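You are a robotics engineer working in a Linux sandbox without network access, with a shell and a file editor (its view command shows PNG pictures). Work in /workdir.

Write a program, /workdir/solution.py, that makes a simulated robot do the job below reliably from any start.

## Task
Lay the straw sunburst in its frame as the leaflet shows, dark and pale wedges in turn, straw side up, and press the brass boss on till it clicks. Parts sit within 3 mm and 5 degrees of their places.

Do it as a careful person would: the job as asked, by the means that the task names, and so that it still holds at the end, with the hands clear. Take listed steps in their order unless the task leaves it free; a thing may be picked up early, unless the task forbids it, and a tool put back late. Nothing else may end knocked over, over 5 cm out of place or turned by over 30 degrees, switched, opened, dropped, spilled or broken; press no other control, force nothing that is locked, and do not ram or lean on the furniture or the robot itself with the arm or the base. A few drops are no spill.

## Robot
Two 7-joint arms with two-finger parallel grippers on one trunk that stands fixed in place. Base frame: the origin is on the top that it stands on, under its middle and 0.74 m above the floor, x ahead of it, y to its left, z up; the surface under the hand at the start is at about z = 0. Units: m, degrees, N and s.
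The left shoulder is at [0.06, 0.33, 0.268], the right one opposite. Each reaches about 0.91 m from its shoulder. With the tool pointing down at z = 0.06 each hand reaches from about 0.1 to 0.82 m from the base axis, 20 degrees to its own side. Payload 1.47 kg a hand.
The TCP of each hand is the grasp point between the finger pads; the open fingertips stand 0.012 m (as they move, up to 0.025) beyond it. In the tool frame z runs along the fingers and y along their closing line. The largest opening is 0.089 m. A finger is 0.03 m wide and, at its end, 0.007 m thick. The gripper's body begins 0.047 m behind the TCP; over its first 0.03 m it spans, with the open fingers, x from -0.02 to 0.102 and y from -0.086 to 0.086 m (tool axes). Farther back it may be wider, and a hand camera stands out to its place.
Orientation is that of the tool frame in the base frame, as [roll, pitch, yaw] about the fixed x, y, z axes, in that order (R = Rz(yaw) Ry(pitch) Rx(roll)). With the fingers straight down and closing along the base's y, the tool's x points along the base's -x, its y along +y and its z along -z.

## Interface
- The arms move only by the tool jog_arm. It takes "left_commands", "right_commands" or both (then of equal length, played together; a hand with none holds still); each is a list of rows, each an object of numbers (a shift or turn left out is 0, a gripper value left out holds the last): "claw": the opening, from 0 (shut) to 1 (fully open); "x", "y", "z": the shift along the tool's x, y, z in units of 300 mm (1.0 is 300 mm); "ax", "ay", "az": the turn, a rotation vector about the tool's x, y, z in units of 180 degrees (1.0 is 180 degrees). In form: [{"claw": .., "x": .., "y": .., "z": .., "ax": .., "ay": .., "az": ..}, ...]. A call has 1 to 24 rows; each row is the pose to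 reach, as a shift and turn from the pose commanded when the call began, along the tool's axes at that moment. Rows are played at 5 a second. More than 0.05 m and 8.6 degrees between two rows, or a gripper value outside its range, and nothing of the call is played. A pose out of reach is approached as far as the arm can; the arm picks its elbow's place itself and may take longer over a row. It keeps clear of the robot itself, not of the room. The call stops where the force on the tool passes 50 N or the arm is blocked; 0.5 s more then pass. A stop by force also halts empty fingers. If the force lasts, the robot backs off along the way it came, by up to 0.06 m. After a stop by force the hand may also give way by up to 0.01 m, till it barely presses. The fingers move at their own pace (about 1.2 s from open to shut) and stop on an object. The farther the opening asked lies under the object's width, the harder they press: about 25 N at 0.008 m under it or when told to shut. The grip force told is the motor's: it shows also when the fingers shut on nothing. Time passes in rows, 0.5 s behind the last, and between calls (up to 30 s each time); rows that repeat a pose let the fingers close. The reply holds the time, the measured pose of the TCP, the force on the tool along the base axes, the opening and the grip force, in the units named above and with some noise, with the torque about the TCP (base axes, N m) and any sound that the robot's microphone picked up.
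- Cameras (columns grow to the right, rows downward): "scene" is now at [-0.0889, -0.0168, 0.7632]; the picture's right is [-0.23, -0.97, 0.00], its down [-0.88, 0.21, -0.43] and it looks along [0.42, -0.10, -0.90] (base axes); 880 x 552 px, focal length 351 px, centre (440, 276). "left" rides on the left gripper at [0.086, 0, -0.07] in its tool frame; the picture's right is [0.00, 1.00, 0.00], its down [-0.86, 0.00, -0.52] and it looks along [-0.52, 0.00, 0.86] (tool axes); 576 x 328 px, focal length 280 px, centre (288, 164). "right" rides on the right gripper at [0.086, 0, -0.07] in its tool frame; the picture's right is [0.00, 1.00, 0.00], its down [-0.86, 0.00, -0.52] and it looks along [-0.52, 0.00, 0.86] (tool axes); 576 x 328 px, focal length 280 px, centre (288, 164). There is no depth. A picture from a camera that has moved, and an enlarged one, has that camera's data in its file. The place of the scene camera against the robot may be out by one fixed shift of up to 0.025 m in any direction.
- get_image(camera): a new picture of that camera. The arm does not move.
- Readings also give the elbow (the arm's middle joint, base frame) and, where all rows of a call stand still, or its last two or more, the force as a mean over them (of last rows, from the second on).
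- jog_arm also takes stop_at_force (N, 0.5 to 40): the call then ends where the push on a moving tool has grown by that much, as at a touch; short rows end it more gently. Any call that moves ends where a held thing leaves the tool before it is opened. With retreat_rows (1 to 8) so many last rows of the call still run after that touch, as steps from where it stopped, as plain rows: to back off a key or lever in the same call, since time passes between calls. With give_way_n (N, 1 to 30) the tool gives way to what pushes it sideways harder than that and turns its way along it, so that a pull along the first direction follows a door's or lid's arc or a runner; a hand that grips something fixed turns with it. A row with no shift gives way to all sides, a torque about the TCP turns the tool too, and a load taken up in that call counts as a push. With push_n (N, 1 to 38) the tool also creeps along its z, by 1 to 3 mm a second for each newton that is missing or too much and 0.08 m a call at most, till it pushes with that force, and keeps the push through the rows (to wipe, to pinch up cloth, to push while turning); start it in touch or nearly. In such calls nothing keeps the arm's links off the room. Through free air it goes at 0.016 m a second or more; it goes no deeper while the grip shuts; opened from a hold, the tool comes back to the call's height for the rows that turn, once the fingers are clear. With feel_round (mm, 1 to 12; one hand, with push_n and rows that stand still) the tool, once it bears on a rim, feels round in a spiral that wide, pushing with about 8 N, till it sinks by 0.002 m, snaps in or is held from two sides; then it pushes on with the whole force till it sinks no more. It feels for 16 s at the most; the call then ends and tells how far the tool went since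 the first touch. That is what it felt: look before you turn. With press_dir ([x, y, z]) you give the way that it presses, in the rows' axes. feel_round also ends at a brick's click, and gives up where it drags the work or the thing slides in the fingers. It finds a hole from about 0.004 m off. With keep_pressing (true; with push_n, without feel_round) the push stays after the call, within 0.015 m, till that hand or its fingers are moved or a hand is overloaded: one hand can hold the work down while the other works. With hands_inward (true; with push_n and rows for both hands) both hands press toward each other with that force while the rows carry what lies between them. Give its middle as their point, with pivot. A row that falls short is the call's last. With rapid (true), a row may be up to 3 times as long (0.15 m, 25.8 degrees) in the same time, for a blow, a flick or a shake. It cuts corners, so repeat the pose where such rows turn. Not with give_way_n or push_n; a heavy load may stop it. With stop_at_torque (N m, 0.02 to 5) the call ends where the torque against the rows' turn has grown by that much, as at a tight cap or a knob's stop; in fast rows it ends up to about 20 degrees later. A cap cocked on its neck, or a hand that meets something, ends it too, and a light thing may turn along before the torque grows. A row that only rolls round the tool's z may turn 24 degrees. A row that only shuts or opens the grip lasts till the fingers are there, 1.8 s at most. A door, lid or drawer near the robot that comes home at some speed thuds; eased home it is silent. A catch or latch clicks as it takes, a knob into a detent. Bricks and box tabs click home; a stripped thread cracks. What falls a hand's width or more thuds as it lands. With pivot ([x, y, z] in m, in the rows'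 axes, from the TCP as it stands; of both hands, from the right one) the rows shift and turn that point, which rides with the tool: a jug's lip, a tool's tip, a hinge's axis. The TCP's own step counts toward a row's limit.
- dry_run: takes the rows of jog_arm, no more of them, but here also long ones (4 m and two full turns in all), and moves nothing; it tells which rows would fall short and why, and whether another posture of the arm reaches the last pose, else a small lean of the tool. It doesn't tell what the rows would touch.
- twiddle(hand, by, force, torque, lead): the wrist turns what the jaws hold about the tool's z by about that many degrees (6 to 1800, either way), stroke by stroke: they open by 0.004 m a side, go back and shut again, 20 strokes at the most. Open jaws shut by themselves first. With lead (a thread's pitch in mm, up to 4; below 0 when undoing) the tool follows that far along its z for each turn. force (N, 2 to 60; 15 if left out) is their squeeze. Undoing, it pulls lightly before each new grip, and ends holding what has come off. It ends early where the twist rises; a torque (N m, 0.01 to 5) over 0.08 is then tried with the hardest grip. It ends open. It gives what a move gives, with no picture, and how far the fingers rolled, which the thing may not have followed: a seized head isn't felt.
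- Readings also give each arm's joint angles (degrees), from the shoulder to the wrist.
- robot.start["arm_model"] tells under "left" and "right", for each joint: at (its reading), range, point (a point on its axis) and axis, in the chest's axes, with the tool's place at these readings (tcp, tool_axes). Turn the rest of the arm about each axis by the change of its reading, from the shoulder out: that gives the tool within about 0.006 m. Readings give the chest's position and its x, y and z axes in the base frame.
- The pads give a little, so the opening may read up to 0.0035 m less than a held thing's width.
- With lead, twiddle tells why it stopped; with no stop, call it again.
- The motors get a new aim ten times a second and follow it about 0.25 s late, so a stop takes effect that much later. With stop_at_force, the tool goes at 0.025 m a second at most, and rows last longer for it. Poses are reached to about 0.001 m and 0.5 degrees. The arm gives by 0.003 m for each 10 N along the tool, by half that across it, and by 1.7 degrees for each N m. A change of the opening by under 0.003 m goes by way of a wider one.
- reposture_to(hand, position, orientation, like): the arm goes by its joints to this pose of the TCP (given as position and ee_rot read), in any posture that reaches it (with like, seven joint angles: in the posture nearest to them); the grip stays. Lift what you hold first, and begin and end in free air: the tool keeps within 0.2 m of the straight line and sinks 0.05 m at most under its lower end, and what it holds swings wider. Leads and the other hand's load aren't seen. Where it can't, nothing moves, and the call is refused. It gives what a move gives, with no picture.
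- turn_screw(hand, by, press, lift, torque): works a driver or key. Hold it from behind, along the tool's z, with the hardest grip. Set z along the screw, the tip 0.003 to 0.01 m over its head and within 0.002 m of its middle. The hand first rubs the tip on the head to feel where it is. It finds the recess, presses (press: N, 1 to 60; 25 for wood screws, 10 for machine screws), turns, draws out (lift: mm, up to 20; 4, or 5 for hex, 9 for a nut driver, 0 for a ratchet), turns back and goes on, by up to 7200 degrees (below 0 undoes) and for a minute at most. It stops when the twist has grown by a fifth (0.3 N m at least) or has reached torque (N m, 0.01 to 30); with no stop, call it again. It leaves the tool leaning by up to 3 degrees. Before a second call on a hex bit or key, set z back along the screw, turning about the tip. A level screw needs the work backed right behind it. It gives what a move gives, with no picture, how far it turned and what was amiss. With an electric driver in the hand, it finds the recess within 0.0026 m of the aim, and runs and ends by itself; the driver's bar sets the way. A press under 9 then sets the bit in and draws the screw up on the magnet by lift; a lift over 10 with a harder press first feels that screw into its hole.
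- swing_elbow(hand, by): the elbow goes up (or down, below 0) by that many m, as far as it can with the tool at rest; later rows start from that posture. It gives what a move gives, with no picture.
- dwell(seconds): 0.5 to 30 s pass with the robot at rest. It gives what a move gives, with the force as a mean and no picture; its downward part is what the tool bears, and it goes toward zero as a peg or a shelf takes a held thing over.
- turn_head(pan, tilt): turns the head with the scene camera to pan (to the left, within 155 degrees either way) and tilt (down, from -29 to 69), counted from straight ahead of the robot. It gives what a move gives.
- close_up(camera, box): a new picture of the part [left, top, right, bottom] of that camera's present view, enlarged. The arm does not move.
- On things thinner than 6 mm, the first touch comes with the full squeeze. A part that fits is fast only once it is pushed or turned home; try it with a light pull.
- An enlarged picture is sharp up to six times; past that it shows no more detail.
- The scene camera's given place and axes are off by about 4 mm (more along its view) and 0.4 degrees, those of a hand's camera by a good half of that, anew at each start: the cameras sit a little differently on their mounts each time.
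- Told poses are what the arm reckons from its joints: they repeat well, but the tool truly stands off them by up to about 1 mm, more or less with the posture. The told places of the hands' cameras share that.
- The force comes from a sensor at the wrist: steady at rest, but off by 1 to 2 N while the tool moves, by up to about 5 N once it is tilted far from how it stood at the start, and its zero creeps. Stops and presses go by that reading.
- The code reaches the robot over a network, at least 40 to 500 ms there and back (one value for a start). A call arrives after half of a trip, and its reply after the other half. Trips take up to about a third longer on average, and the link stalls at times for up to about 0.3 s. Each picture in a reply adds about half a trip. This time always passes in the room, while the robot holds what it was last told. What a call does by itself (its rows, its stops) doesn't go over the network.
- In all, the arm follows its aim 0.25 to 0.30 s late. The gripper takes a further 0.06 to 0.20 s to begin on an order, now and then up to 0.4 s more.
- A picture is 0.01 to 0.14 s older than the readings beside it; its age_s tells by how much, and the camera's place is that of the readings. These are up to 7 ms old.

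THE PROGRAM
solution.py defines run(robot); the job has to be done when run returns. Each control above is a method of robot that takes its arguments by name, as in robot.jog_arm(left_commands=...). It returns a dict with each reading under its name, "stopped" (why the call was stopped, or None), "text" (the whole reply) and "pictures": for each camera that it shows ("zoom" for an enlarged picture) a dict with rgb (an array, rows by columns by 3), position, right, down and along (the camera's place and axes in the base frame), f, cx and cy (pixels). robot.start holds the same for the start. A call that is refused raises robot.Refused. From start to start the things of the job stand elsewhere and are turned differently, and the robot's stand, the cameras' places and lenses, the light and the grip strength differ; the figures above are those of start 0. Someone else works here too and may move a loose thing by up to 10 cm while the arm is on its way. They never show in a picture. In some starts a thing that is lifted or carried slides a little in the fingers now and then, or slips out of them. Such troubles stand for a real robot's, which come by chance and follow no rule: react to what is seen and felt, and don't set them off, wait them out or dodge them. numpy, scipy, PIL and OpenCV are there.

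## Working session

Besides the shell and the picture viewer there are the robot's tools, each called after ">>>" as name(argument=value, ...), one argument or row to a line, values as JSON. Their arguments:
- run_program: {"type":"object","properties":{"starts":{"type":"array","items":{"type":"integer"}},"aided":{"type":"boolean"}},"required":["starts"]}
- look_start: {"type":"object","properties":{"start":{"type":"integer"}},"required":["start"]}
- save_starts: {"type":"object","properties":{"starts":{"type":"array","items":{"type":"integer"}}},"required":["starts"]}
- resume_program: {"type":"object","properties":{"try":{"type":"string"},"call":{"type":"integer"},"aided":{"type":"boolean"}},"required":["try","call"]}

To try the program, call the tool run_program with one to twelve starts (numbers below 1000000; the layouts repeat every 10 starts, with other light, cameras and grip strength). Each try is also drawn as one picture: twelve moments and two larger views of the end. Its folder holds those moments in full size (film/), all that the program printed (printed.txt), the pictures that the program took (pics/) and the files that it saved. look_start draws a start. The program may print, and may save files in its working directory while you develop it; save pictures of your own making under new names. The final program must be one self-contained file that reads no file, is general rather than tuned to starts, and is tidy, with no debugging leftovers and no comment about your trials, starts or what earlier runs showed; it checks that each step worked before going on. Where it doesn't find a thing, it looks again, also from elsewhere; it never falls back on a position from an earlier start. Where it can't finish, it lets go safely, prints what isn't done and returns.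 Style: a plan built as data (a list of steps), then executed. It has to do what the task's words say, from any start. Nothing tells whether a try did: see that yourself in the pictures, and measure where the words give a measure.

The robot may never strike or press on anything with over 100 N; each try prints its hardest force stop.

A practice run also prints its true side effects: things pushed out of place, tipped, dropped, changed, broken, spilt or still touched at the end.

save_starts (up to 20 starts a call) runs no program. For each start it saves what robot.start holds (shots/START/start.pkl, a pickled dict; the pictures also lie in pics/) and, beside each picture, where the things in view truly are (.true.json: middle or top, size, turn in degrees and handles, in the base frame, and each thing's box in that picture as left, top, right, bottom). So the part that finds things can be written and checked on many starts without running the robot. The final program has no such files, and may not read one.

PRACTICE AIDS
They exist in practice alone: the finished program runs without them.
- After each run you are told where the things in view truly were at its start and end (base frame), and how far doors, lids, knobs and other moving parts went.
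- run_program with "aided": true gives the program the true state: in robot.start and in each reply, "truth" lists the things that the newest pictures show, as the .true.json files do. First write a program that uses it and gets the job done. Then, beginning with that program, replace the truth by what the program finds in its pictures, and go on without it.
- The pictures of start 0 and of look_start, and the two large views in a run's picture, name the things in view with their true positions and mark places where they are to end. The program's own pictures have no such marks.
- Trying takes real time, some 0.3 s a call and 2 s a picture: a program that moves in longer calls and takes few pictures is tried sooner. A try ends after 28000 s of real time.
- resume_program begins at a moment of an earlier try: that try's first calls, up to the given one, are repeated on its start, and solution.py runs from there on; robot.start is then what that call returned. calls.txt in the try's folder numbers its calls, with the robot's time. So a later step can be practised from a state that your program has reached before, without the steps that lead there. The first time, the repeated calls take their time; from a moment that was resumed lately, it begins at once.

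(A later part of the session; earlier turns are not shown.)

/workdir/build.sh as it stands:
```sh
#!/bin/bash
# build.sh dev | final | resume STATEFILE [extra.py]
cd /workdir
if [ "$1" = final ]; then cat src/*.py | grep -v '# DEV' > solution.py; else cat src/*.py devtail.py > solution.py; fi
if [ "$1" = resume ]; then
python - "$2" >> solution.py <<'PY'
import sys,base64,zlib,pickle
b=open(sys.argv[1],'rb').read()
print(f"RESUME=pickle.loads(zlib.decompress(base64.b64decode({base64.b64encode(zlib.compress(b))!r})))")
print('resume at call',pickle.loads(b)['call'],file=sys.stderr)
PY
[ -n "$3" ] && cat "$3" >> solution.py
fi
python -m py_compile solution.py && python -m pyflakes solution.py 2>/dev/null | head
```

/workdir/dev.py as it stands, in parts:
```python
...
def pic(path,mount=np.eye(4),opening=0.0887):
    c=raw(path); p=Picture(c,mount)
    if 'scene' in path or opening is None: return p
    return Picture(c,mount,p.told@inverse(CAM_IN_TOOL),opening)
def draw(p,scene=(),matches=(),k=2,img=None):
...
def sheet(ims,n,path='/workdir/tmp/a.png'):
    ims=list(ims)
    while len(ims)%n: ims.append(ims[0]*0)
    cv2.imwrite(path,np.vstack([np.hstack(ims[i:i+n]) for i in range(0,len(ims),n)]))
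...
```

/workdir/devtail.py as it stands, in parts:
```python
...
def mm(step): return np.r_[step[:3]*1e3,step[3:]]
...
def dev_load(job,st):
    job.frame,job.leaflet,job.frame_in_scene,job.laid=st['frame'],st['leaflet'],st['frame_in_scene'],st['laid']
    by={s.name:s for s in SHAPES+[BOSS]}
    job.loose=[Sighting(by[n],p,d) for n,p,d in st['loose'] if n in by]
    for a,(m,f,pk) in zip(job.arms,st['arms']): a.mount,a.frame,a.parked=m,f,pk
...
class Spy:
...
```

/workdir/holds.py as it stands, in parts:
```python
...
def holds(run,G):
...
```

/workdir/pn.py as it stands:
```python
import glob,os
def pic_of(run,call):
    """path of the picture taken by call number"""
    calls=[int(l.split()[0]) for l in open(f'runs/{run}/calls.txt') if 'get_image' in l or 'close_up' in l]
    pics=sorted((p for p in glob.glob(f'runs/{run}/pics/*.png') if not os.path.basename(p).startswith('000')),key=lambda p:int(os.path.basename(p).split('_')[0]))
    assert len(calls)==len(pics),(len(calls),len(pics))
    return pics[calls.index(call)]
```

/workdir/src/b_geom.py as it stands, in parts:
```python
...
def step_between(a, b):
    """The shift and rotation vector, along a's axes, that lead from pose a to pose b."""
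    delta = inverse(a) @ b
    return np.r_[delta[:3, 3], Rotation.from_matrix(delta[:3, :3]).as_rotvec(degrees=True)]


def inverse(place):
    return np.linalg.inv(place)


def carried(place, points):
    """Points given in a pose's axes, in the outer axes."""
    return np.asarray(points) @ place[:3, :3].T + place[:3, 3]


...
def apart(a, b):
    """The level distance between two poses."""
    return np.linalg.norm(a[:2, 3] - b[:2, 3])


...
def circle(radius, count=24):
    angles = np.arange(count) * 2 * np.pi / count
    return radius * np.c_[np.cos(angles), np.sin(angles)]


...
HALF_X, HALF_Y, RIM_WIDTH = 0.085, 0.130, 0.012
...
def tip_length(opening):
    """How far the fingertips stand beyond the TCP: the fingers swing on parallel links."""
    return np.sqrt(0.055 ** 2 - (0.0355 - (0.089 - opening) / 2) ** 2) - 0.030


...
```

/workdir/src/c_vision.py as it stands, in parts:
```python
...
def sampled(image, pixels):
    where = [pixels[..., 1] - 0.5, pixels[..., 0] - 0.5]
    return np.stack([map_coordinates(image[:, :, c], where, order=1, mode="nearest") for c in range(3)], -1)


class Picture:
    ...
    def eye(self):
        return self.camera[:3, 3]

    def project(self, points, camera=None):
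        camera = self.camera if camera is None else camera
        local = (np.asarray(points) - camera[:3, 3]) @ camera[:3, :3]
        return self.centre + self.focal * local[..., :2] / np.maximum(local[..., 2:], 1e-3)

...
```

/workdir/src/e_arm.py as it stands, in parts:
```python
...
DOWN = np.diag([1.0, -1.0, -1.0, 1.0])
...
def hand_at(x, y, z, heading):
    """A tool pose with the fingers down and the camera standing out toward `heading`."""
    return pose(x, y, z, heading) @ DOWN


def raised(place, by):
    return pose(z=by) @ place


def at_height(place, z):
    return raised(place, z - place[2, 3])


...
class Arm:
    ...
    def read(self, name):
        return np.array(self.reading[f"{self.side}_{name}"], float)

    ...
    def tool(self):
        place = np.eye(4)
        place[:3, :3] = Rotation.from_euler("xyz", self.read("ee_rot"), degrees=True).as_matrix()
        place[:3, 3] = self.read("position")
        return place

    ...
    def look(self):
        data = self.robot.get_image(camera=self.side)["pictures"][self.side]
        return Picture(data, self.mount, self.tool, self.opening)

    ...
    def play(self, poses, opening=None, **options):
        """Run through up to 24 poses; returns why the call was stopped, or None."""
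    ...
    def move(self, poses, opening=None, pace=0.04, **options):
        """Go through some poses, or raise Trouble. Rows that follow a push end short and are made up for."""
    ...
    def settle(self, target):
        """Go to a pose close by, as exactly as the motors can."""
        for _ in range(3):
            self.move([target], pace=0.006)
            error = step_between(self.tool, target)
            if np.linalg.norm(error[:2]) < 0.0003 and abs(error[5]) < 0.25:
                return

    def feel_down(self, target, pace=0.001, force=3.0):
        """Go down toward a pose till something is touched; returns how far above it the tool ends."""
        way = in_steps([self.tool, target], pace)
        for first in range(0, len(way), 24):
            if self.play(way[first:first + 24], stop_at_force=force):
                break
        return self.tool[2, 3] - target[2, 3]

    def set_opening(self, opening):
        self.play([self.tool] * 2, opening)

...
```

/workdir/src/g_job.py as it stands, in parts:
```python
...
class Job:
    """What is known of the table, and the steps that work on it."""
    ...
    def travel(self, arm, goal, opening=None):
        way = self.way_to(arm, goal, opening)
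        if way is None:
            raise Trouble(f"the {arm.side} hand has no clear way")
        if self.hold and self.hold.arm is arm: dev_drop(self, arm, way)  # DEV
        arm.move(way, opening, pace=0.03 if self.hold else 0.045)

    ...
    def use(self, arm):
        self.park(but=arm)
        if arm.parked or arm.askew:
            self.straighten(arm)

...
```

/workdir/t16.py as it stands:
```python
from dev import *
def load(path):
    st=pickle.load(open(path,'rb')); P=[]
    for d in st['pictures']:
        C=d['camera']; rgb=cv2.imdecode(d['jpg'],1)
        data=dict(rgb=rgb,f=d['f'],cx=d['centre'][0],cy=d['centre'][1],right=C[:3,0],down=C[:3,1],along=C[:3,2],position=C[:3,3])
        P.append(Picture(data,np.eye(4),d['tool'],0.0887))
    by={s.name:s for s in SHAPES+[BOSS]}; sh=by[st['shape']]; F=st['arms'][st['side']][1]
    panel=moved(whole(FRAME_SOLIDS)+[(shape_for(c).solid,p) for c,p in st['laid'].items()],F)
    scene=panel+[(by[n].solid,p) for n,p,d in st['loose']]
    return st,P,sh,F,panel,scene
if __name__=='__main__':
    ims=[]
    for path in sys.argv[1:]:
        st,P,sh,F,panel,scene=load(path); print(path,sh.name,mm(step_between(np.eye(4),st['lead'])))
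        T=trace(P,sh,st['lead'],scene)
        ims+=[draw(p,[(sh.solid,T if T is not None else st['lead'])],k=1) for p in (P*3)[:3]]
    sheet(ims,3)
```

```bash
cd /workdir; grep -v -E '\] (stock|frame|fit )' runs/018_start8/log.txt | sed -n '/===== 3/,$p' | head -70 | cut -c1-220; grep -n "50 N\|force" runs/018_start8/log.txt | head; grep -h "LOW ELBOW" runs/018_*/log.txt | cut -c1-200 | head -30
```

```text
[499s #304 w887] ===== 3
[499s #304 w887] part dark wedge 3 [ 377.5  -315.      0.      0.      0.    -18.25] 2.0
[499s #304 w887] choices right lay 0
[499s #304 w887] choices left lay 0
[499s #304 w889] choices right shift 2
[499s #305 w892] chosen shift 5.72 (15, 0) grip [ -6.41   2.21 -30.46] open 5.0 twist 6.0
[504s #307 w899] choices right shift 3
[504s #308 w903] chosen shift 5.67 (15, 0) grip [ -6.41   2.21 -30.46] open 5.0 twist 5.48
[514s #313 w912] TROUBLE the fingers met something on the way down
[527s #323 w931] case 2 dark wedge 3
[527s #323 w935] traced [2.31 2.33 2.31 2.33] [2.21 2.21 2.21 2.21 2.21] [0.92 0.92 0.92 0.92 0.92] 434 lie 0 tilt 0.0 [ 376.74 -314.25   -0.  ] -17.59
[527s #323 w935] off seat 3 [321.49 145.36   9.  ]
[527s #323 w935] part dark wedge 3 [ 376.74 -314.25   -0.     -0.     -0.    -17.59] 1.0
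[527s #323 w935] choices right lay 0
[527s #323 w935] choices left lay 0
[527s #323 w937] choices right shift 2
[527s #324 w944] chosen shift 6.5 (15, 0) grip [  1.62   2.32 -30.12] open 5.0 twist 4.94
[543s #330 w956] TROUBLE the fingers met something on the way down
[556s #340 w972] case 3 dark wedge 3
[556s #340 w977] traced [2.25 2.24 2.23 2.24] [2.13 2.13 2.13 2.13 2.13] [0.92 0.92 0.92 0.92 0.92] 431 lie 0 tilt 0.0 [ 376.67 -314.4    -0.  ] -17.53
[556s #340 w977] off seat 3 [321.59 145.33   9.  ]
[556s #340 w977] part dark wedge 3 [ 376.67 -314.4    -0.      0.     -0.    -17.53] 1.0
[556s #340 w977] choices right lay 0
[556s #340 w977] choices left lay 0
[556s #340 w979] choices left shift 4
[571s #344 w995] chosen shift 7.46 (195, 0) grip [ -6.41   2.21 -30.46] open 5.0 twist 118.2
[584s #351 w1012] TROUBLE the fingers met something on the way down
[609s #365 w1046] case 4 dark wedge 3
[609s #365 w1050] traced [2.26 2.26 2.26 2.24] [2.19 2.19 2.19 2.19 2.19] [0.94 0.94 0.94 0.94 0.94] 443 lie 0 tilt 0.0 [ 377.1  -314.49   -0.  ] -17.83
[609s #365 w1050] off seat 3 [321.8 145.9   9. ]
[609s #365 w1050] part dark wedge 3 [ 377.1  -314.49   -0.      0.     -0.    -17.83] 1.0
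[609s #365 w1050] choices right lay 0
[609s #365 w1051] choices left lay 0
[609s #365 w1053] choices left shift 4
[624s #369 w1070] chosen shift 7.98 (15, 0) grip [ -6.41   2.21 -30.46] open 5.0 twist -61.47
[636s #375 w1086] TROUBLE the fingers met something on the way down
[658s #388 w1119] case 5 dark wedge 3
[658s #388 w1123] traced [2.23 2.21 2.22 2.24] [2.17 2.17 2.17 2.17 2.17] [0.94 0.94 0.94 0.94 0.94] 439 lie 0 tilt 0.0 [ 376.72 -314.47   -0.  ] -17.71
[658s #388 w1123] off seat 3 [321.81 145.48   9.  ]
[658s #388 w1123] part dark wedge 3 [ 376.72 -314.47   -0.      0.     -0.    -17.71] 1.0
[658s #388 w1123] choices right lay 0
[658s #388 w1123] choices left lay 0
[658s #388 w1125] choices right shift 2
[658s #389 w1132] chosen shift 8.5 (15, 0) grip [  1.62   2.32 -30.12] open 5.0 twist 5.02
[674s #394 w1146] TROUBLE the fingers met something on the way down
[686s #404 w1167] case 6 dark wedge 3
[686s #404 w1170] traced [2.22 2.2  2.22 2.22] [2.14 2.14 2.14 2.14 2.14] [0.93 0.93 0.93 0.93 0.93] 438 lie 0 tilt 0.0 [ 376.92 -314.33   -0.  ] -17.61
[686s #404 w1170] off seat 3 [321.51 145.57   9.  ]
[686s #404 w1170] part dark wedge 3 [ 376.92 -314.33   -0.      0.     -0.    -17.61] 1.0
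[686s #404 w1171] choices right lay 0
[686s #404 w1171] choices left lay 0
[686s #404 w1172] choices right shift 2
[686s #405 w1179] chosen shift 10.16 (15, 0) grip [ -6.41   2.21 -30.46] open 5.0 twist 5.48
[702s #411 w1193] TROUBLE the fingers met something on the way down
[715s #421 w1215] case 7 dark wedge 3
[715s #421 w1218] traced [2.14 2.16 2.14 2.15] [2.09 2.09 2.09 2.09 2.09] [0.92 0.92 0.92 0.92 0.92] 435 lie 0 tilt 0.0 [ 376.83 -314.41   -0.  ] -17.61
[715s #421 w1218] off seat 3 [321.62 145.52   9.  ]
[715s #421 w1218] part dark wedge 3 [ 376.83 -314.41   -0.      0.     -0.    -17.61] 1.0
[715s #421 w1219] choices right lay 0
[715s #421 w1219] choices left lay 0
[715s #421 w1220] choices left shift 4
[729s #425 w1239] chosen shift 8.0 (195, 0) grip [  1.62   2.32 -30.12] open 5.0 twist 118.75
[744s #432 w1260] TROUBLE the fingers met something on the way down
[768s #446 w1297] case 8 dark wedge 3
[768s #446 w1300] traced [2.26 2.26 2.25 2.25] [2.19 2.19 2.19 2.19 2.19] [0.94 0.94 0.94 0.94 0.94] 441 lie 0 tilt 0.0 [ 376.64 -314.53   -0.  ] -17.82
[768s #446 w1300] off seat 3 [322.   145.49   9.  ]
[768s #446 w1300] part dark wedge 3 [ 376.64 -314.53   -0.      0.      0.    -17.82] 1.0
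[768s #446 w1300] choices right lay 0
[768s #446 w1301] choices left lay 0
[768s #446 w1302] choices left shift 4
238:[838s #476 w1402]   >> jog_arm stops so far: 1, the hardest at 50 N
240:[839s #477 w1404]   >> jog_arm stops so far: 1, the hardest at 50 N
241:[843s #479 w1409]   >> jog_arm stops so far: 1, the hardest at 50 N
242:[846s #482 w1415]   >> jog_arm stops so far: 1, the hardest at 50 N
243:[850s #485 w1422]   >> jog_arm stops so far: 1, the hardest at 50 N
252:[860s #488 w1440]   >> jog_arm stops so far: 1, the hardest at 50 N
253:[861s #489 w1442]   >> jog_arm stops so far: 1, the hardest at 50 N
254:[862s #490 w1443]   >> jog_arm stops so far: 1, the hardest at 50 N
255:[863s #491 w1444]   >> jog_arm stops so far: 1, the hardest at 50 N
256:[864s #492 w1446]   >> jog_arm stops so far: 1, the hardest at 50 N
```

```bash
cd /workdir && for s in 6 9; do grep -v -E '\] (stock|frame|fit )' runs/018_start$s/log.txt | sed -n '/===== 3/,/===== 5/p' | head -50 | cut -c1-220; echo; done
```

```text
[341s #214 w644] ===== 3
[431s #265 w790] part dark wedge 3 [ 475.27 -349.3     0.      0.      0.     40.75] 1.74
[431s #265 w790] choices right lay 18
[431s #266 w792] chosen lay 1.5 (0, 0) grip [-15.    -1.27 -29.  ] open 5.0 twist -44.74
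[435s #268 w797] choices right lay 14
[435s #269 w798] chosen lay 2.0 (0, 0) grip [-19.    -1.33 -29.1 ] open 5.0 twist -44.61
[444s #274 w808] TROUBLE the fingers met something on the way down
[455s #284 w826] case 1 dark wedge 3
[455s #284 w830] traced [2.5  2.48 2.49 2.49] [2.42 2.42 2.42 2.42 2.42] [0.95 0.95 0.95 0.95 0.95] 436 lie 0 tilt 0.0 [ 475.58 -348.17   -0.  ] 40.5
[455s #284 w830] off seat 3 [211.28 197.07   9.  ]
[455s #284 w830] part dark wedge 3 [ 475.58 -348.17   -0.      0.     -0.     40.5 ] 1.0
[455s #284 w830] choices right lay 16
[455s #285 w835] chosen lay 1.98 (0, 0) grip [-15.    -1.27 -29.  ] open 5.0 twist -44.32
[472s #291 w851] TROUBLE the fingers met something on the way down
[483s #301 w868] case 2 dark wedge 3
[483s #301 w872] traced [2.33 2.33 2.31 2.33] [2.27 2.27 2.27 2.27 2.27] [0.96 0.96 0.96 0.96 0.96] 439 lie 0 tilt 0.0 [ 475.68 -348.03   -0.  ] 40.5
[483s #301 w872] off seat 3 [211.12 197.11   9.  ]
[483s #301 w872] part dark wedge 3 [ 475.68 -348.03   -0.      0.     -0.     40.5 ] 1.0
[483s #301 w872] choices left lay 16
[497s #305 w891]   dry: left hand would fall short: row 1, 2, 3, 4 (row 1: the arm is stretched; short by 0.095 m and 6.0 degrees; another posture of the 
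[497s #305 w891] no 2.48 (0, 0)
[497s #306 w892]   dry: left hand would fall short: row 2, 3, 4, 5 (row 2: the arm is stretched; short by 0.092 m and 18.0 degrees; another posture of the
[497s #306 w892] no 3.0 (180, 0)
[497s #307 w894]   dry: left hand would fall short: row 1, 2, 3, 4, 5 (row 1: the arm is stretched; short by 0.094 m and 6.0 degrees; another posture of t
[497s #307 w894] no 3.5 (0, 0)
[497s #308 w895]   dry: left hand would fall short: row 2, 3, 4, 5 (row 2: the arm is stretched; short by 0.094 m and 19.0 degrees; another posture of the
[497s #308 w895] no 4.5 (180, 0)
[497s #309 w896]   dry: left hand would fall short: row 1, 2, 3, 4 (row 1: the arm is stretched; short by 0.096 m and 6.0 degrees; another posture of the 
[497s #309 w896] no 4.77 (0, 0)
[497s #310 w898]   dry: left hand would fall short: row 1, 2, 3, 4 (row 1: the arm is stretched; short by 0.092 m and 5.0 degrees; another posture of the 
[497s #310 w898] no 5.8 (0, 0)
[497s #311 w899]   dry: left hand would fall short: row 2, 3, 4, 5, 6 (row 2: the arm is stretched; short by 0.095 m and 19.0 degrees; another posture of 
[497s #311 w899] no 5.98 (180, 0)
[497s #312 w901]   dry: left hand would fall short: row 1, 2, 3, 4 (row 1: the arm is stretched; short by 0.091 m and 5.0 degrees; another posture of the 
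[497s #312 w901] no 7.0 (0, 0)
[497s #313 w903]   dry: left hand would fall short: row 2, 3, 4, 5 (row 2: the arm is stretched; short by 0.094 m and 19.0 degrees; another posture of the
[497s #313 w903] no 7.0 (180, 0)
[497s #314 w905]   dry: left hand would fall short: row 2, 3, 4, 5 (row 2: the arm is stretched; short by 0.096 m and 19.0 degrees; another posture of the
[497s #314 w905] no 8.27 (180, 0)
[497s #315 w906]   dry: left hand would fall short: row 1, 2, 3, 4 (row 1: the arm is stretched; short by 0.093 m and 6.0 degrees; another posture of the 
[497s #315 w906] no 8.5 (0, 0)
[497s #316 w908]   dry: left hand would fall short: row 2, 3, 4, 5 (row 2: the arm is stretched; short by 0.092 m and 18.0 degrees; another posture of the
[497s #316 w908] no 9.3 (180, 0)
[497s #317 w909]   dry: left hand would fall short: row 1, 2, 3, 4 (row 1: the arm is stretched; short by 0.097 m and 6.0 degrees; another posture of the 
[497s #317 w909] no 9.73 (0, 0)
[497s #318 w911]   dry: left hand would fall short: row 2, 3, 4, 5 (row 2: the arm is stretched; short by 0.09 m and 18.0 degrees; another posture of the 
[497s #318 w911] no 10.5 (180, 0)
[497s #319 w913]   dry: left hand would fall short: row 1, 2, 3, 4 (row 1: the arm is stretched; short by 0.093 m and 6.0 degrees; another posture of the 
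[497s #319 w913] no 11.0 (0, 0)
[497s #320 w914]   dry: left hand would fall short: row 2, 3, 4, 5 (row 2: the arm is stretched; short by 0.097 m and 19.0 degrees; another posture of the

[356s #208 w630] ===== 3
[453s #268 w785] part dark wedge 3 [ 445.75 -366.5     0.      0.      0.     -1.5 ] 2.13
[453s #268 w785] choices right lay 11
[453s #269 w786] chosen lay 0.81 (0, 0) grip [-15.    -1.27 -29.  ] open 8.0 twist -3.85
[456s #271 w790] choices right lay 11
[456s #272 w791] chosen lay 0.81 (0, 0) grip [-15.    -1.27 -29.  ] open 8.0 twist -4.24
[462s #275 w797] TROUBLE the fingers met something on the way down
[474s #285 w817] case 1 dark wedge 3
[474s #285 w821] traced [2.35 2.33 2.33 2.33] [2.22 2.22 2.22 2.22 2.22] [0.91 0.91 0.91 0.91 0.91] 449 lie 0 tilt 0.0 [ 445.51 -366.33   -0.  ] -1.04
[474s #285 w821] off seat 3 [280.  200.4   9. ]
[474s #285 w821] part dark wedge 3 [ 445.51 -366.33   -0.      0.     -0.     -1.04] 1.0
[474s #285 w821] choices right lay 11
[474s #286 w825] chosen lay 1.36 (0, 0) grip [-11.    -1.29 -28.88] open 8.0 twist -4.26
[487s #290 w835] TROUBLE the fingers met something on the way down
[499s #300 w854] case 2 dark wedge 3
[499s #300 w858] traced [2.36 2.35 2.37 2.37] [2.29 2.29 2.29 2.29 2.29] [0.95 0.95 0.95 0.95 0.95] 467 lie 0 tilt 0.0 [ 445.53 -366.31   -0.  ] -1.08
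[499s #300 w858] off seat 3 [280.02 200.44   9.  ]
[499s #300 w858] part dark wedge 3 [ 445.53 -366.31   -0.      0.     -0.     -1.08] 1.0
[499s #300 w858] choices left lay 20
[513s #304 w874]   dry: left hand would fall short: row 1, 2, 3, 4 (row 1: the arm is stretched; short by 0.079 m and 0.0 degrees; another posture of the 
[513s #304 w874] no 1.36 (0, 0)
[513s #305 w876]   dry: left hand would fall short: row 3, 4, 5, 6 (row 3: the arm is stretched; short by 0.08 m and 20.0 degrees; another posture of the 
[513s #305 w876] no 2.31 (180, 0)
[513s #306 w877]   dry: left hand would fall short: row 1, 2, 3, 4 (row 1: the arm is stretched; short by 0.076 m and 0.0 degrees; another posture of the 
[513s #306 w877] no 2.51 (0, 0)
[513s #307 w879]   dry: left hand would fall short: row 3, 4, 5, 6 (row 3: the arm is stretched; short by 0.082 m and 20.0 degrees; another posture of the
[513s #307 w879] no 3.74 (180, 0)
[513s #308 w880]   dry: left hand would fall short: row 1, 2, 3, 4 (row 1: the arm is stretched; short by 0.086 m and 0.0 degrees; another posture of the 
[513s #308 w880] no 3.95 (0, 0)
[513s #309 w881]   dry: left hand would fall short: row 3, 4, 5, 6 (row 3: the arm is stretched; short by 0.079 m and 19.0 degrees; another posture of the
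[513s #309 w881] no 4.86 (180, 0)
[513s #310 w883]   dry: left hand would fall short: row 1, 2, 3, 4 (row 1: the arm is stretched; short by 0.073 m and 0.0 degrees; another posture of the 
[513s #310 w883] no 5.09 (0, 0)
[513s #311 w884]   dry: left hand would fall short: row 3, 4, 5, 6 (row 3: the arm is stretched; short by 0.077 m and 19.0 degrees; another posture of the
[513s #311 w884] no 6.01 (180, 0)
[513s #312 w886]   dry: left hand would fall short: row 1, 2, 3, 4 (row 1: the arm is stretched; short by 0.082 m and 0.0 degrees; another posture of the 
[513s #312 w886] no 6.81 (0, 0)
[513s #313 w887]   dry: left hand would fall short: row 3, 4, 5, 6 (row 3: the arm is stretched; short by 0.086 m and 21.0 degrees; another posture of the
[513s #313 w887] no 7.45 (180, 0)
[513s #314 w889]   dry: left hand would fall short: row 1, 2, 3, 4 (row 1: the arm is stretched; short by 0.072 m and 0.0 degrees; another posture of the 
[513s #314 w889] no 7.91 (0, 0)
[513s #315 w890]   dry: left hand would fall short: row 3, 4, 5, 6 (row 3: the arm is stretched; short by 0.074 m and 18.0 degrees; another posture of the
[513s #315 w890] no 8.59 (180, 0)
[513s #316 w892]   dry: left hand would fall short: row 1, 2, 3, 4 (row 1: the arm is stretched; short by 0.088 m and 0.0 degrees; another posture of the 
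[513s #316 w892] no 9.0 (0, 0)
[513s #317 w893]   dry: left hand would fall short: row 1, 2, 3, 4 (row 1: the arm is stretched; short by 0.083 m and 0.0 degrees; another posture of the 
[513s #317 w893] no 10.24 (0, 0)
[513s #318 w895]   dry: left hand would fall short: row 3, 4, 5, 6 (row 3: the arm is stretched; short by 0.071 m and 18.0 degrees; another posture of the
[513s #318 w895] no 10.41 (180, 0)
[513s #319 w896]   dry: left hand would fall short: row 1, 2, 3, 4 (row 1: the arm is stretched; short by 0.09 m and 0.0 degrees; another posture of the a
```

```bash
cd /workdir && export OMP_NUM_THREADS=1 && cat > t19.py <<'E'
from t16 import *
ims=[]
for path in sys.argv[1:]:
    st,P,sh,F,panel,scene=load(path); print(path,sh.name,mm(step_between(np.eye(4),st['lead'])),mm(step_between(np.eye(4),F)))
    for n,p,d in st['loose']:
        if apart(p,st['lead'])<0.2: print('   ',n,mm(step_between(np.eye(4),p)),d)
    ims+=[draw(p,scene[:1]+scene[3:11]+scene[len(panel):]+[(sh.solid,st['lead'])],k=1) for p in (P*3)[:3]]
sheet(ims,3)
E
python t19.py runs/018_start8/case_02.pkl runs/018_start6/case_01.pkl runs/018_start9/case_01.pkl
```

```text
runs/018_start8/case_02.pkl dark wedge 3 [ 376.99 -314.85   -0.      0.     -0.    -17.71] [ 350.03 -140.33   -0.     -0.     -0.     -0.05]
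    pale wedge 4 [ 268.25 -408.      0.      0.      0.    178.25] 0.001001060235208349
    brass boss [ 491.  -208.5    0.     0.     0.    -1.5] 0.0018197563669546377
    pale wedge 2 [ 547.75 -382.      0.      0.      0.    -66.75] 0.0011170039657459592
runs/018_start6/case_01.pkl dark wedge 3 [ 475.5  -347.68    0.      0.      0.     40.46] [ 349.54 -191.05   -0.     -0.      0.      0.08]
    pale wedge 6 [ 377.5 -472.     0.    -0.    -0.  -169.5] 0.0010701930442788329
    dark wedge 7 [ 619.   -387.      0.      0.      0.    -61.25] 0.005962444224688175
    brass boss [ 493.   -178.25    0.      0.      0.      0.  ] 0.0009167262524542195
    pale wedge 2 [ 517.06 -535.55    0.     -0.     -0.   -101.25] 0.0007271733373940808
runs/018_start9/case_01.pkl dark wedge 3 [ 446.08 -366.3     0.      0.     -0.     -1.09] [ 349.97 -190.78    0.     -0.      0.      0.05]
    pale wedge 2 [ 418.25 -497.5     0.      0.      0.    101.  ] 0.0013022391184932404
    pale wedge 4 [ 293.75 -442.25    0.     -0.     -0.   -101.25] 0.0017759785612209158
```

View /workdir/tmp/a.png

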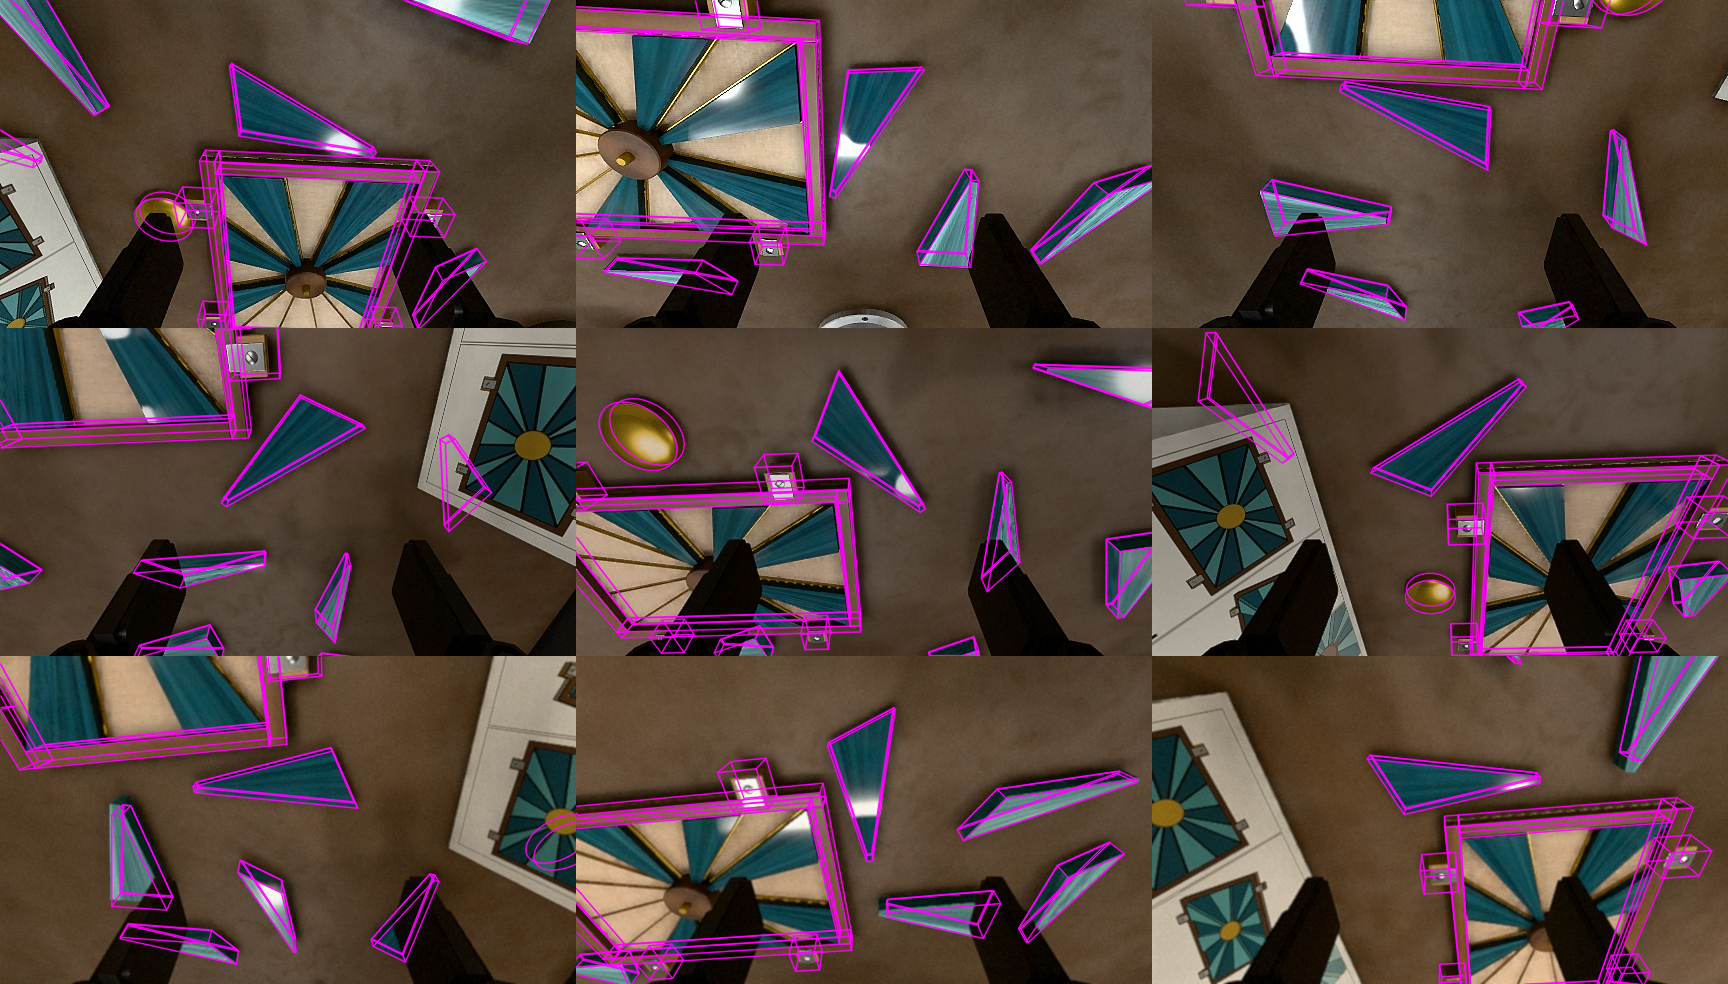

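```bash
cd /workdir && sed -n '311,315p' runs/018_start8/calls.txt | cut -c1-400; sed -n '225,240p' runs/018_start8/log.txt | cut -c1-260; ls runs/018_start8 runs/018_start8/film | head -60 | tr '\n' ' '
```

```text
311 510.8 s jog_arm
312 511.8 s jog_arm
313 514.5 s jog_arm
314 516.0 s jog_arm
315 516.2 s dry_run
[768s #446 w1300] choices right lay 0
[768s #446 w1301] choices left lay 0
[768s #446 w1302] choices left shift 4
[784s #450 w1323] chosen shift 9.44 (195, 0) grip [ -6.41   2.21 -30.46] open 5.0 twist 118.48
[797s #455 w1339] TROUBLE the fingers met something on the way down
[822s #469 w1375] case 9 dark wedge 3
[822s #469 w1378] traced [2.2  2.2  2.18 2.2 ] [2.14 2.14 2.14 2.14 2.14] [0.93 0.93 0.93 0.93 0.93] 438 lie 0 tilt 0.0 [ 376.82 -314.38   -0.  ] -17.67
[822s #469 w1378] off seat 3 [321.65 145.52   9.  ]
[822s #469 w1378] part dark wedge 3 [ 376.82 -314.38   -0.      0.     -0.    -17.67] 1.0
[822s #469 w1378] choices right lay 0
[822s #469 w1379] choices left lay 0
[822s #469 w1380] choices right shift 2
[822s #470 w1387] chosen shift 10.5 (15, 0) grip [  1.62   2.32 -30.12] open 5.0 twist 5.0
[838s #476 w1402]   >> jog_arm stops so far: 1, the hardest at 50 N
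[838s #476 w1402] TROUBLE the fingers met something on the way down
[839s #477 w1404]   >> jog_arm stops so far: 1, the hardest at 50 N
runs/018_start8: calls.txt case_01.pkl case_02.pkl case_03.pkl case_04.pkl case_05.pkl case_06.pkl case_07.pkl case_08.pkl case_09.pkl case_10.pkl case_11.pkl case_12.pkl case_13.pkl case_14.pkl film film.png log.txt pics printed.txt solution.py state_00.pkl state_01.pkl state_02.pkl state_03.pkl state_04.pkl state_05.pkl state_06.pkl state_07.pkl state_08.pkl state_09.pkl state_10.pkl  runs/018_start8/film: 00_0s.png 01_37s.png 02_81s.png 03_122s.png 04_182s.png 05_253s.png 06_346s.png 07_476s.png 08_665s.png 09_781s.png 10_914s.png 11_1035s.png 
```

```bash
cd /workdir && export OMP_NUM_THREADS=1 && cat > t20.py <<'E'
exec(open('dev.py').read())
from holds import holds
H=holds('018_start8',globals()); ims=[]
for h in H[1:3]:
    path,op,call=h['pics'][0]; side=int('left' in path); mount=h['arms'][side][0]; p=pic(path,mount,op); print(path,op)
    # rectify onto the plane x=+15 mm of the tool
    ys=np.arange(-0.05,0.05,0.000125); zs=np.arange(-0.065,0.005,0.000125)+tip_length(op)
    Y,Z=np.meshgrid(ys,zs[::-1]); pts=carried(p.tool,np.stack([np.full_like(Y,0.015),Y,Z],-1))
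    im=sampled(p.rgb,p.project(pts)); im=(255*(im/255)**0.5)[:,:,::-1].astype(np.uint8).copy()
    for up in range(0,65,5):
        r=int((5+up)*8); cv2.line(im,(0,r),(12,r),(0,255,255),1); cv2.putText(im,str(up),(14,r+4),0,.4,(0,255,255))
    for s in (1,-1):
        for up,th in ((0.0, 0.0075), (0.008, 0.0075), (0.016, 0.012), (0.030, 0.014)):
            for y in (op/2,op/2+th): cv2.circle(im,(int((s*y+.05)*8000),int((.005+up)*8000)),2,(255,0,255),-1)
    ims.append(im)
sheet(ims,2)
E
python t20.py
```

```text
runs/018_start8/pics/123_right.png 0.0281
runs/018_start8/pics/152_right.png 0.032799999999999996
```

View /workdir/tmp/a.png

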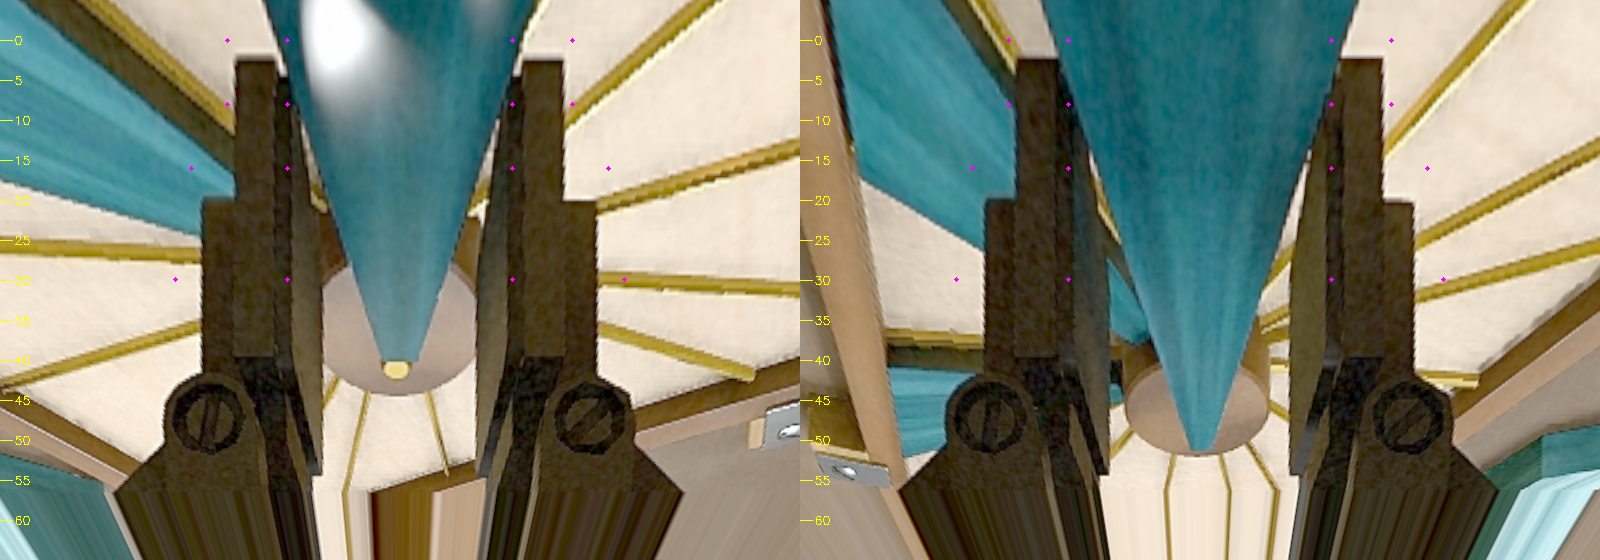

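```bash
cd /workdir && sed -n '270,277p' runs/018_start9/calls.txt; cat > exp7.py <<'E'

def run(robot):
    robot=Spy(robot); job=Job(robot); dev_load(job,RESUME); arm=job.arms[0]
    print('tool',mm(step_between(DOWN,arm.tool)),arm.tool[:3,3]*1e3,'op',arm.opening,'tip z',(arm.tool[2,3]-tip_length(arm.opening))*1e3)
    print('frame',mm(step_between(np.eye(4),arm.frame)))
    for k in range(26):
        arm.play([raised(arm.tool,-0.001)]+[raised(arm.tool,-0.001)]*2)
        f=arm.read('contact_force'); P=carried(inverse(arm.frame)@arm.tool,[(x,s*(arm.opening/2),tip_length(arm.opening)) for s in (1,-1) for x in (-.015,.015)])
        print(k,'tip z',round((arm.tool[2,3]-tip_length(arm.opening))*1e3,1),f,arm.read('wrist_torque'),(P[:,:2]*1e3).round(1).ravel())
        if np.linalg.norm(f)>12: break
    arm.look(); robot.get_image(camera='scene')
E
ls runs/018_start9/state_*; ./build.sh resume runs/018_start9/state_10.pkl exp7.py
```

```text
270 455.9 s jog_arm
271 456.1 s get_image
272 457.0 s dry_run
273 458.4 s jog_arm
274 459.3 s jog_arm
275 461.9 s jog_arm
276 463.5 s jog_arm
277 463.7 s dry_run
runs/018_start9/state_00.pkl
runs/018_start9/state_01.pkl
runs/018_start9/state_02.pkl
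runs/018_start9/state_03.pkl
runs/018_start9/state_04.pkl
runs/018_start9/state_05.pkl
runs/018_start9/state_06.pkl
runs/018_start9/state_07.pkl
runs/018_start9/state_08.pkl
runs/018_start9/state_09.pkl
runs/018_start9/state_10.pkl
runs/018_start9/state_11.pkl
runs/018_start9/state_12.pkl
runs/018_start9/state_13.pkl
runs/018_start9/state_14.pkl
runs/018_start9/state_15.pkl
runs/018_start9/state_16.pkl
runs/018_start9/state_17.pkl
runs/018_start9/state_18.pkl
runs/018_start9/state_19.pkl
runs/018_start9/state_20.pkl
runs/018_start9/state_21.pkl
runs/018_start9/state_22.pkl
runs/018_start9/state_23.pklresume at call 208
```

>>> resume_program(
  try="018_start9",
  call=274,
  aided=true,
)

```text
start 9: the program ran to its end; ended at 495 s after 28 calls; force stops 0; side effects: none; picture: runs/019_start9/film.png
truly, at the start (base frame, m): thin dark wedge middle [0.346, 0.199, 0.005], turned 6.0 degrees; thick pale wedge middle [0.299, -0.419, 0.009], turned -101.0 degrees; thin dark wedge middle [0.559, -0.541, 0.005], turned -107.0 degrees; thick pale wedge middle [0.356, -0.014, 0.009], turned -14.0 degrees; thick pale wedge middle [0.238, -0.025, 0.009], turned -106.0 degrees; thin dark wedge middle [0.486, 0.275, 0.005], turned 37.0 degrees; thick pale wedge middle [0.419, -0.505, 0.009], turned 101.0 degrees; thin dark wedge middle [0.435, -0.366, 0.005], turned -1.0 degrees; thick pale wedge middle [0.596, 0.157, 0.009], turned -162.0 degrees; thin dark wedge middle [0.201, 0.061, 0.005], turned -173.0 degrees; thick pale wedge middle [0.308, -0.546, 0.009], turned -20.0 degrees; thin dark wedge middle [0.287, 0.305, 0.005], turned 10.0 degrees; thick pale wedge middle [0.454, -0.701, 0.009], turned -91.0 degrees; thin dark wedge middle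 [0.197, -0.181, 0.005], turned -40.0 degrees; thick pale wedge middle [0.42, 0.068, 0.009], turned 176.0 degrees; brass boss middle [0.55, 0.066, 0.009], turned 90.0 degrees
truly, at the end (base frame, m): thin dark wedge middle [0.314, -0.269, 0.014], turned -113.0 degrees; thick pale wedge middle [0.299, -0.419, 0.009], turned -101.0 degrees; thin dark wedge middle [0.559, -0.541, 0.005], turned -107.0 degrees; thick pale wedge middle [0.356, -0.014, 0.009], turned -14.0 degrees; thin dark wedge middle [0.406, -0.225, 0.014], turned -30.0 degrees; thick pale wedge middle [0.238, -0.025, 0.009], turned -106.0 degrees; thin dark wedge middle [0.294, -0.225, 0.014], turned -151.0 degrees; thick pale wedge middle [0.419, -0.505, 0.009], turned 101.0 degrees; thin dark wedge middle [0.435, -0.366, 0.005], turned -1.0 degrees; thick pale wedge middle [0.596, 0.157, 0.009], turned -162.0 degrees; thin dark wedge middle [0.385, -0.269, 0.014], turned -67.0 degrees; thick pale wedge middle [0.308, -0.546, 0.009], turned -20.0 degrees; thin dark wedge middle [0.294, -0.155, 0.014], turned 150.0 degrees; thick pale wedge middle [0.454, -0.701, 0.009], turned -91.0 degrees; thin dark wedge middle [0.407, -0.154, 0.014], turned 29.0 degrees; thick pale wedge middle [0.42, 0.068, 0.009], turned 176.0 degrees
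 -194.7   66.9 -153.1   96.9 -153.7]
2 tip z 27.1 [ 0.5  0.9 -0.1] [-0.13  0.06  0.01] [  65.7 -194.1   95.7 -194.7   66.6 -153.1   96.6 -153.7]
3 tip z 26.1 [0.6 0.2 0. ] [-0.02  0.08  0.01] [  65.7 -194.1   95.7 -194.7   66.6 -153.1   96.6 -153.7]
4 tip z 25.2 [ 0.5  0.4 -0.2] [-0.07  0.08  0.01] [  65.8 -194.1   95.8 -194.7   66.7 -153.1   96.7 -153.7]
5 tip z 24.1 [ 0.4  0.3 -0.1] [-0.04  0.06  0.01] [  65.7 -194.    95.7 -194.6   66.6 -153.    96.6 -153.6]
6 tip z 23.0 [0.5 0.4 0.1] [-0.05  0.08  0.01] [  65.7 -194.1   95.7 -194.7   66.6 -153.1   96.6 -153.7]
7 tip z 22.0 [ 0.7  0.4 -0.3] [-0.05  0.1   0.01] [  65.7 -194.    95.7 -194.6   66.6 -153.    96.6 -153.6]
8 tip z 21.1 [ 0.5  0.2 -0.2] [-0.03  0.07  0.01] [  65.8 -194.1   95.8 -194.7   66.7 -153.1   96.7 -153.7]
9 tip z 19.9 [0.2 0.2 0. ] [-0.02  0.03  0.01] [  65.7 -194.2   95.7 -194.8   66.6 -153.2   96.6 -153.8]
10 tip z 18.8 [ 0.6  0.2 -0.1] [-0.02  0.08  0.01] [  65.6 -194.    95.6 -194.6   66.5 -153.    96.5 -153.6]
11 tip z 18.9 [ 0.7  0.2 -0.3] [-0.02  0.1   0.01] [  65.7 -194.    95.7 -194.6   66.6 -153.    96.6 -153.6]
12 tip z 18.0 [ 0.7  0.2 -0.3] [-0.02  0.1   0.01] [  65.6 -194.    95.6 -194.6   66.5 -153.    96.5 -153.6]
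13 tip z 17.1 [ 0.6  0.2 -0.2] [-0.02  0.08  0.01] [  65.7 -194.    95.7 -194.6   66.6 -153.    96.6 -153.6]
14 tip z 15.9 [ 0.9  0.4 -0.1] [-0.06  0.13  0.01] [  65.6 -194.    95.6 -194.6   66.5 -153.    96.5 -153.6]
15 tip z 14.8 [0.7 0.2 0.1] [-0.03  0.1   0.01] [  65.6 -194.1   95.6 -194.7   66.5 -153.1   96.5 -153.7]
16 tip z 13.8 [1.1 0.4 0. ] [-0.06  0.16  0.01] [  65.8 -194.    95.8 -194.6   66.7 -153.    96.7 -153.6]
17 tip z 12.9 [ 0.6  0.4 -0.1] [-0.05  0.08  0.01] [  65.9 -194.    95.9 -194.6   66.8 -153.    96.8 -153.6]
18 tip z 11.9 [0.6 0.4 0.2] [-0.06  0.09  0.01] [  65.7 -193.9   95.7 -194.5   66.6 -152.9   96.6 -153.5]
19 tip z 10.6 [0.4 0.2 0. ] [-0.03  0.06  0.01] [  65.7 -194.1   95.7 -194.7   66.6 -153.1   96.6 -153.7]
20 tip z 10.1 [ 0.6 -0.2  1.6] [0.02 0.07 0.01] [  65.9 -194.    95.9 -194.7   66.8 -153.    96.8 -153.7]
21 tip z 10.2 [-1.3 -0.6  5.1] [0.16 0.03 0.05] [  65.9 -193.8   95.8 -194.5   66.7 -152.8   96.7 -153.5]
22 tip z 10.1 [-0.7 -0.3  6.5] [0.17 0.05 0.02] [  65.9 -194.    95.9 -194.6   66.7 -153.    96.7 -153.6]
23 tip z 10.0 [-1.8 -0.8  8.9] [0.3  0.06 0.03] [  66.  -193.9   96.  -194.5   66.8 -152.9   96.8 -153.5]
24 tip z 10.0 [-2.9 -0.9 11.7] [0.37 0.09 0.09] [  66.  -194.1   96.  -194.7   66.8 -152.7   96.8 -153.3]
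```

```bash
cd /workdir; cat > exp7.py <<'E'

def run(robot):
    robot=Spy(robot); job=Job(robot); dev_load(job,RESUME); arm=job.arms[0]; job.use(arm)
    F=arm.frame; edge=-(HALF_X+RIM_WIDTH)
    def probe(T,op,label):
        tip=tip_length(op)
        arm.move([at_height(T,0.021+tip)],op,pace=0.01); arm.settle(at_height(T,0.021+tip))
        arm.feel_down(at_height(T,0.001+tip),pace=0.001,force=3.0)
        L=inverse(F)@arm.tool
        print(label,'up %.1f'%((0.018-(arm.tool[2,3]-tip))*1e3),'off %.1f'%((inverse(F)@arm.tool-inverse(F)@T)[0,3]*1e3),arm.read('contact_force'),arm.read('wrist_torque'),bool(arm.reading['stopped']))
        arm.move([at_height(arm.tool,0.021+tip)],op,pace=0.01)
    first=True
    for op in (0.040,0.020):
      for d in (6,7.5,9,11,13,15,17,19,21,24):
        T=F@hand_at(edge-d/1e3-op/2,0,0.06,90)
        if first: job.travel(arm,at_height(T,0.08),op); arm.set_opening(op); first=False
        probe(T,op,f'outer op {op} d {d}')
    op=0.03
    for heading in (0,180):
      first=True
      for d in (13,14.5,16,17.5,19,21):
        T=F@hand_at(edge-d/1e3,0.02,0.06,heading)
        if first: arm.move([at_height(arm.tool,0.09)]); job.travel(arm,at_height(T,0.09),op); first=False
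        probe(T,op,f'side {heading} d {d}')
E
./build.sh resume runs/018_start10/state_04.pkl exp7.py
```

```text
resume at call 35
```

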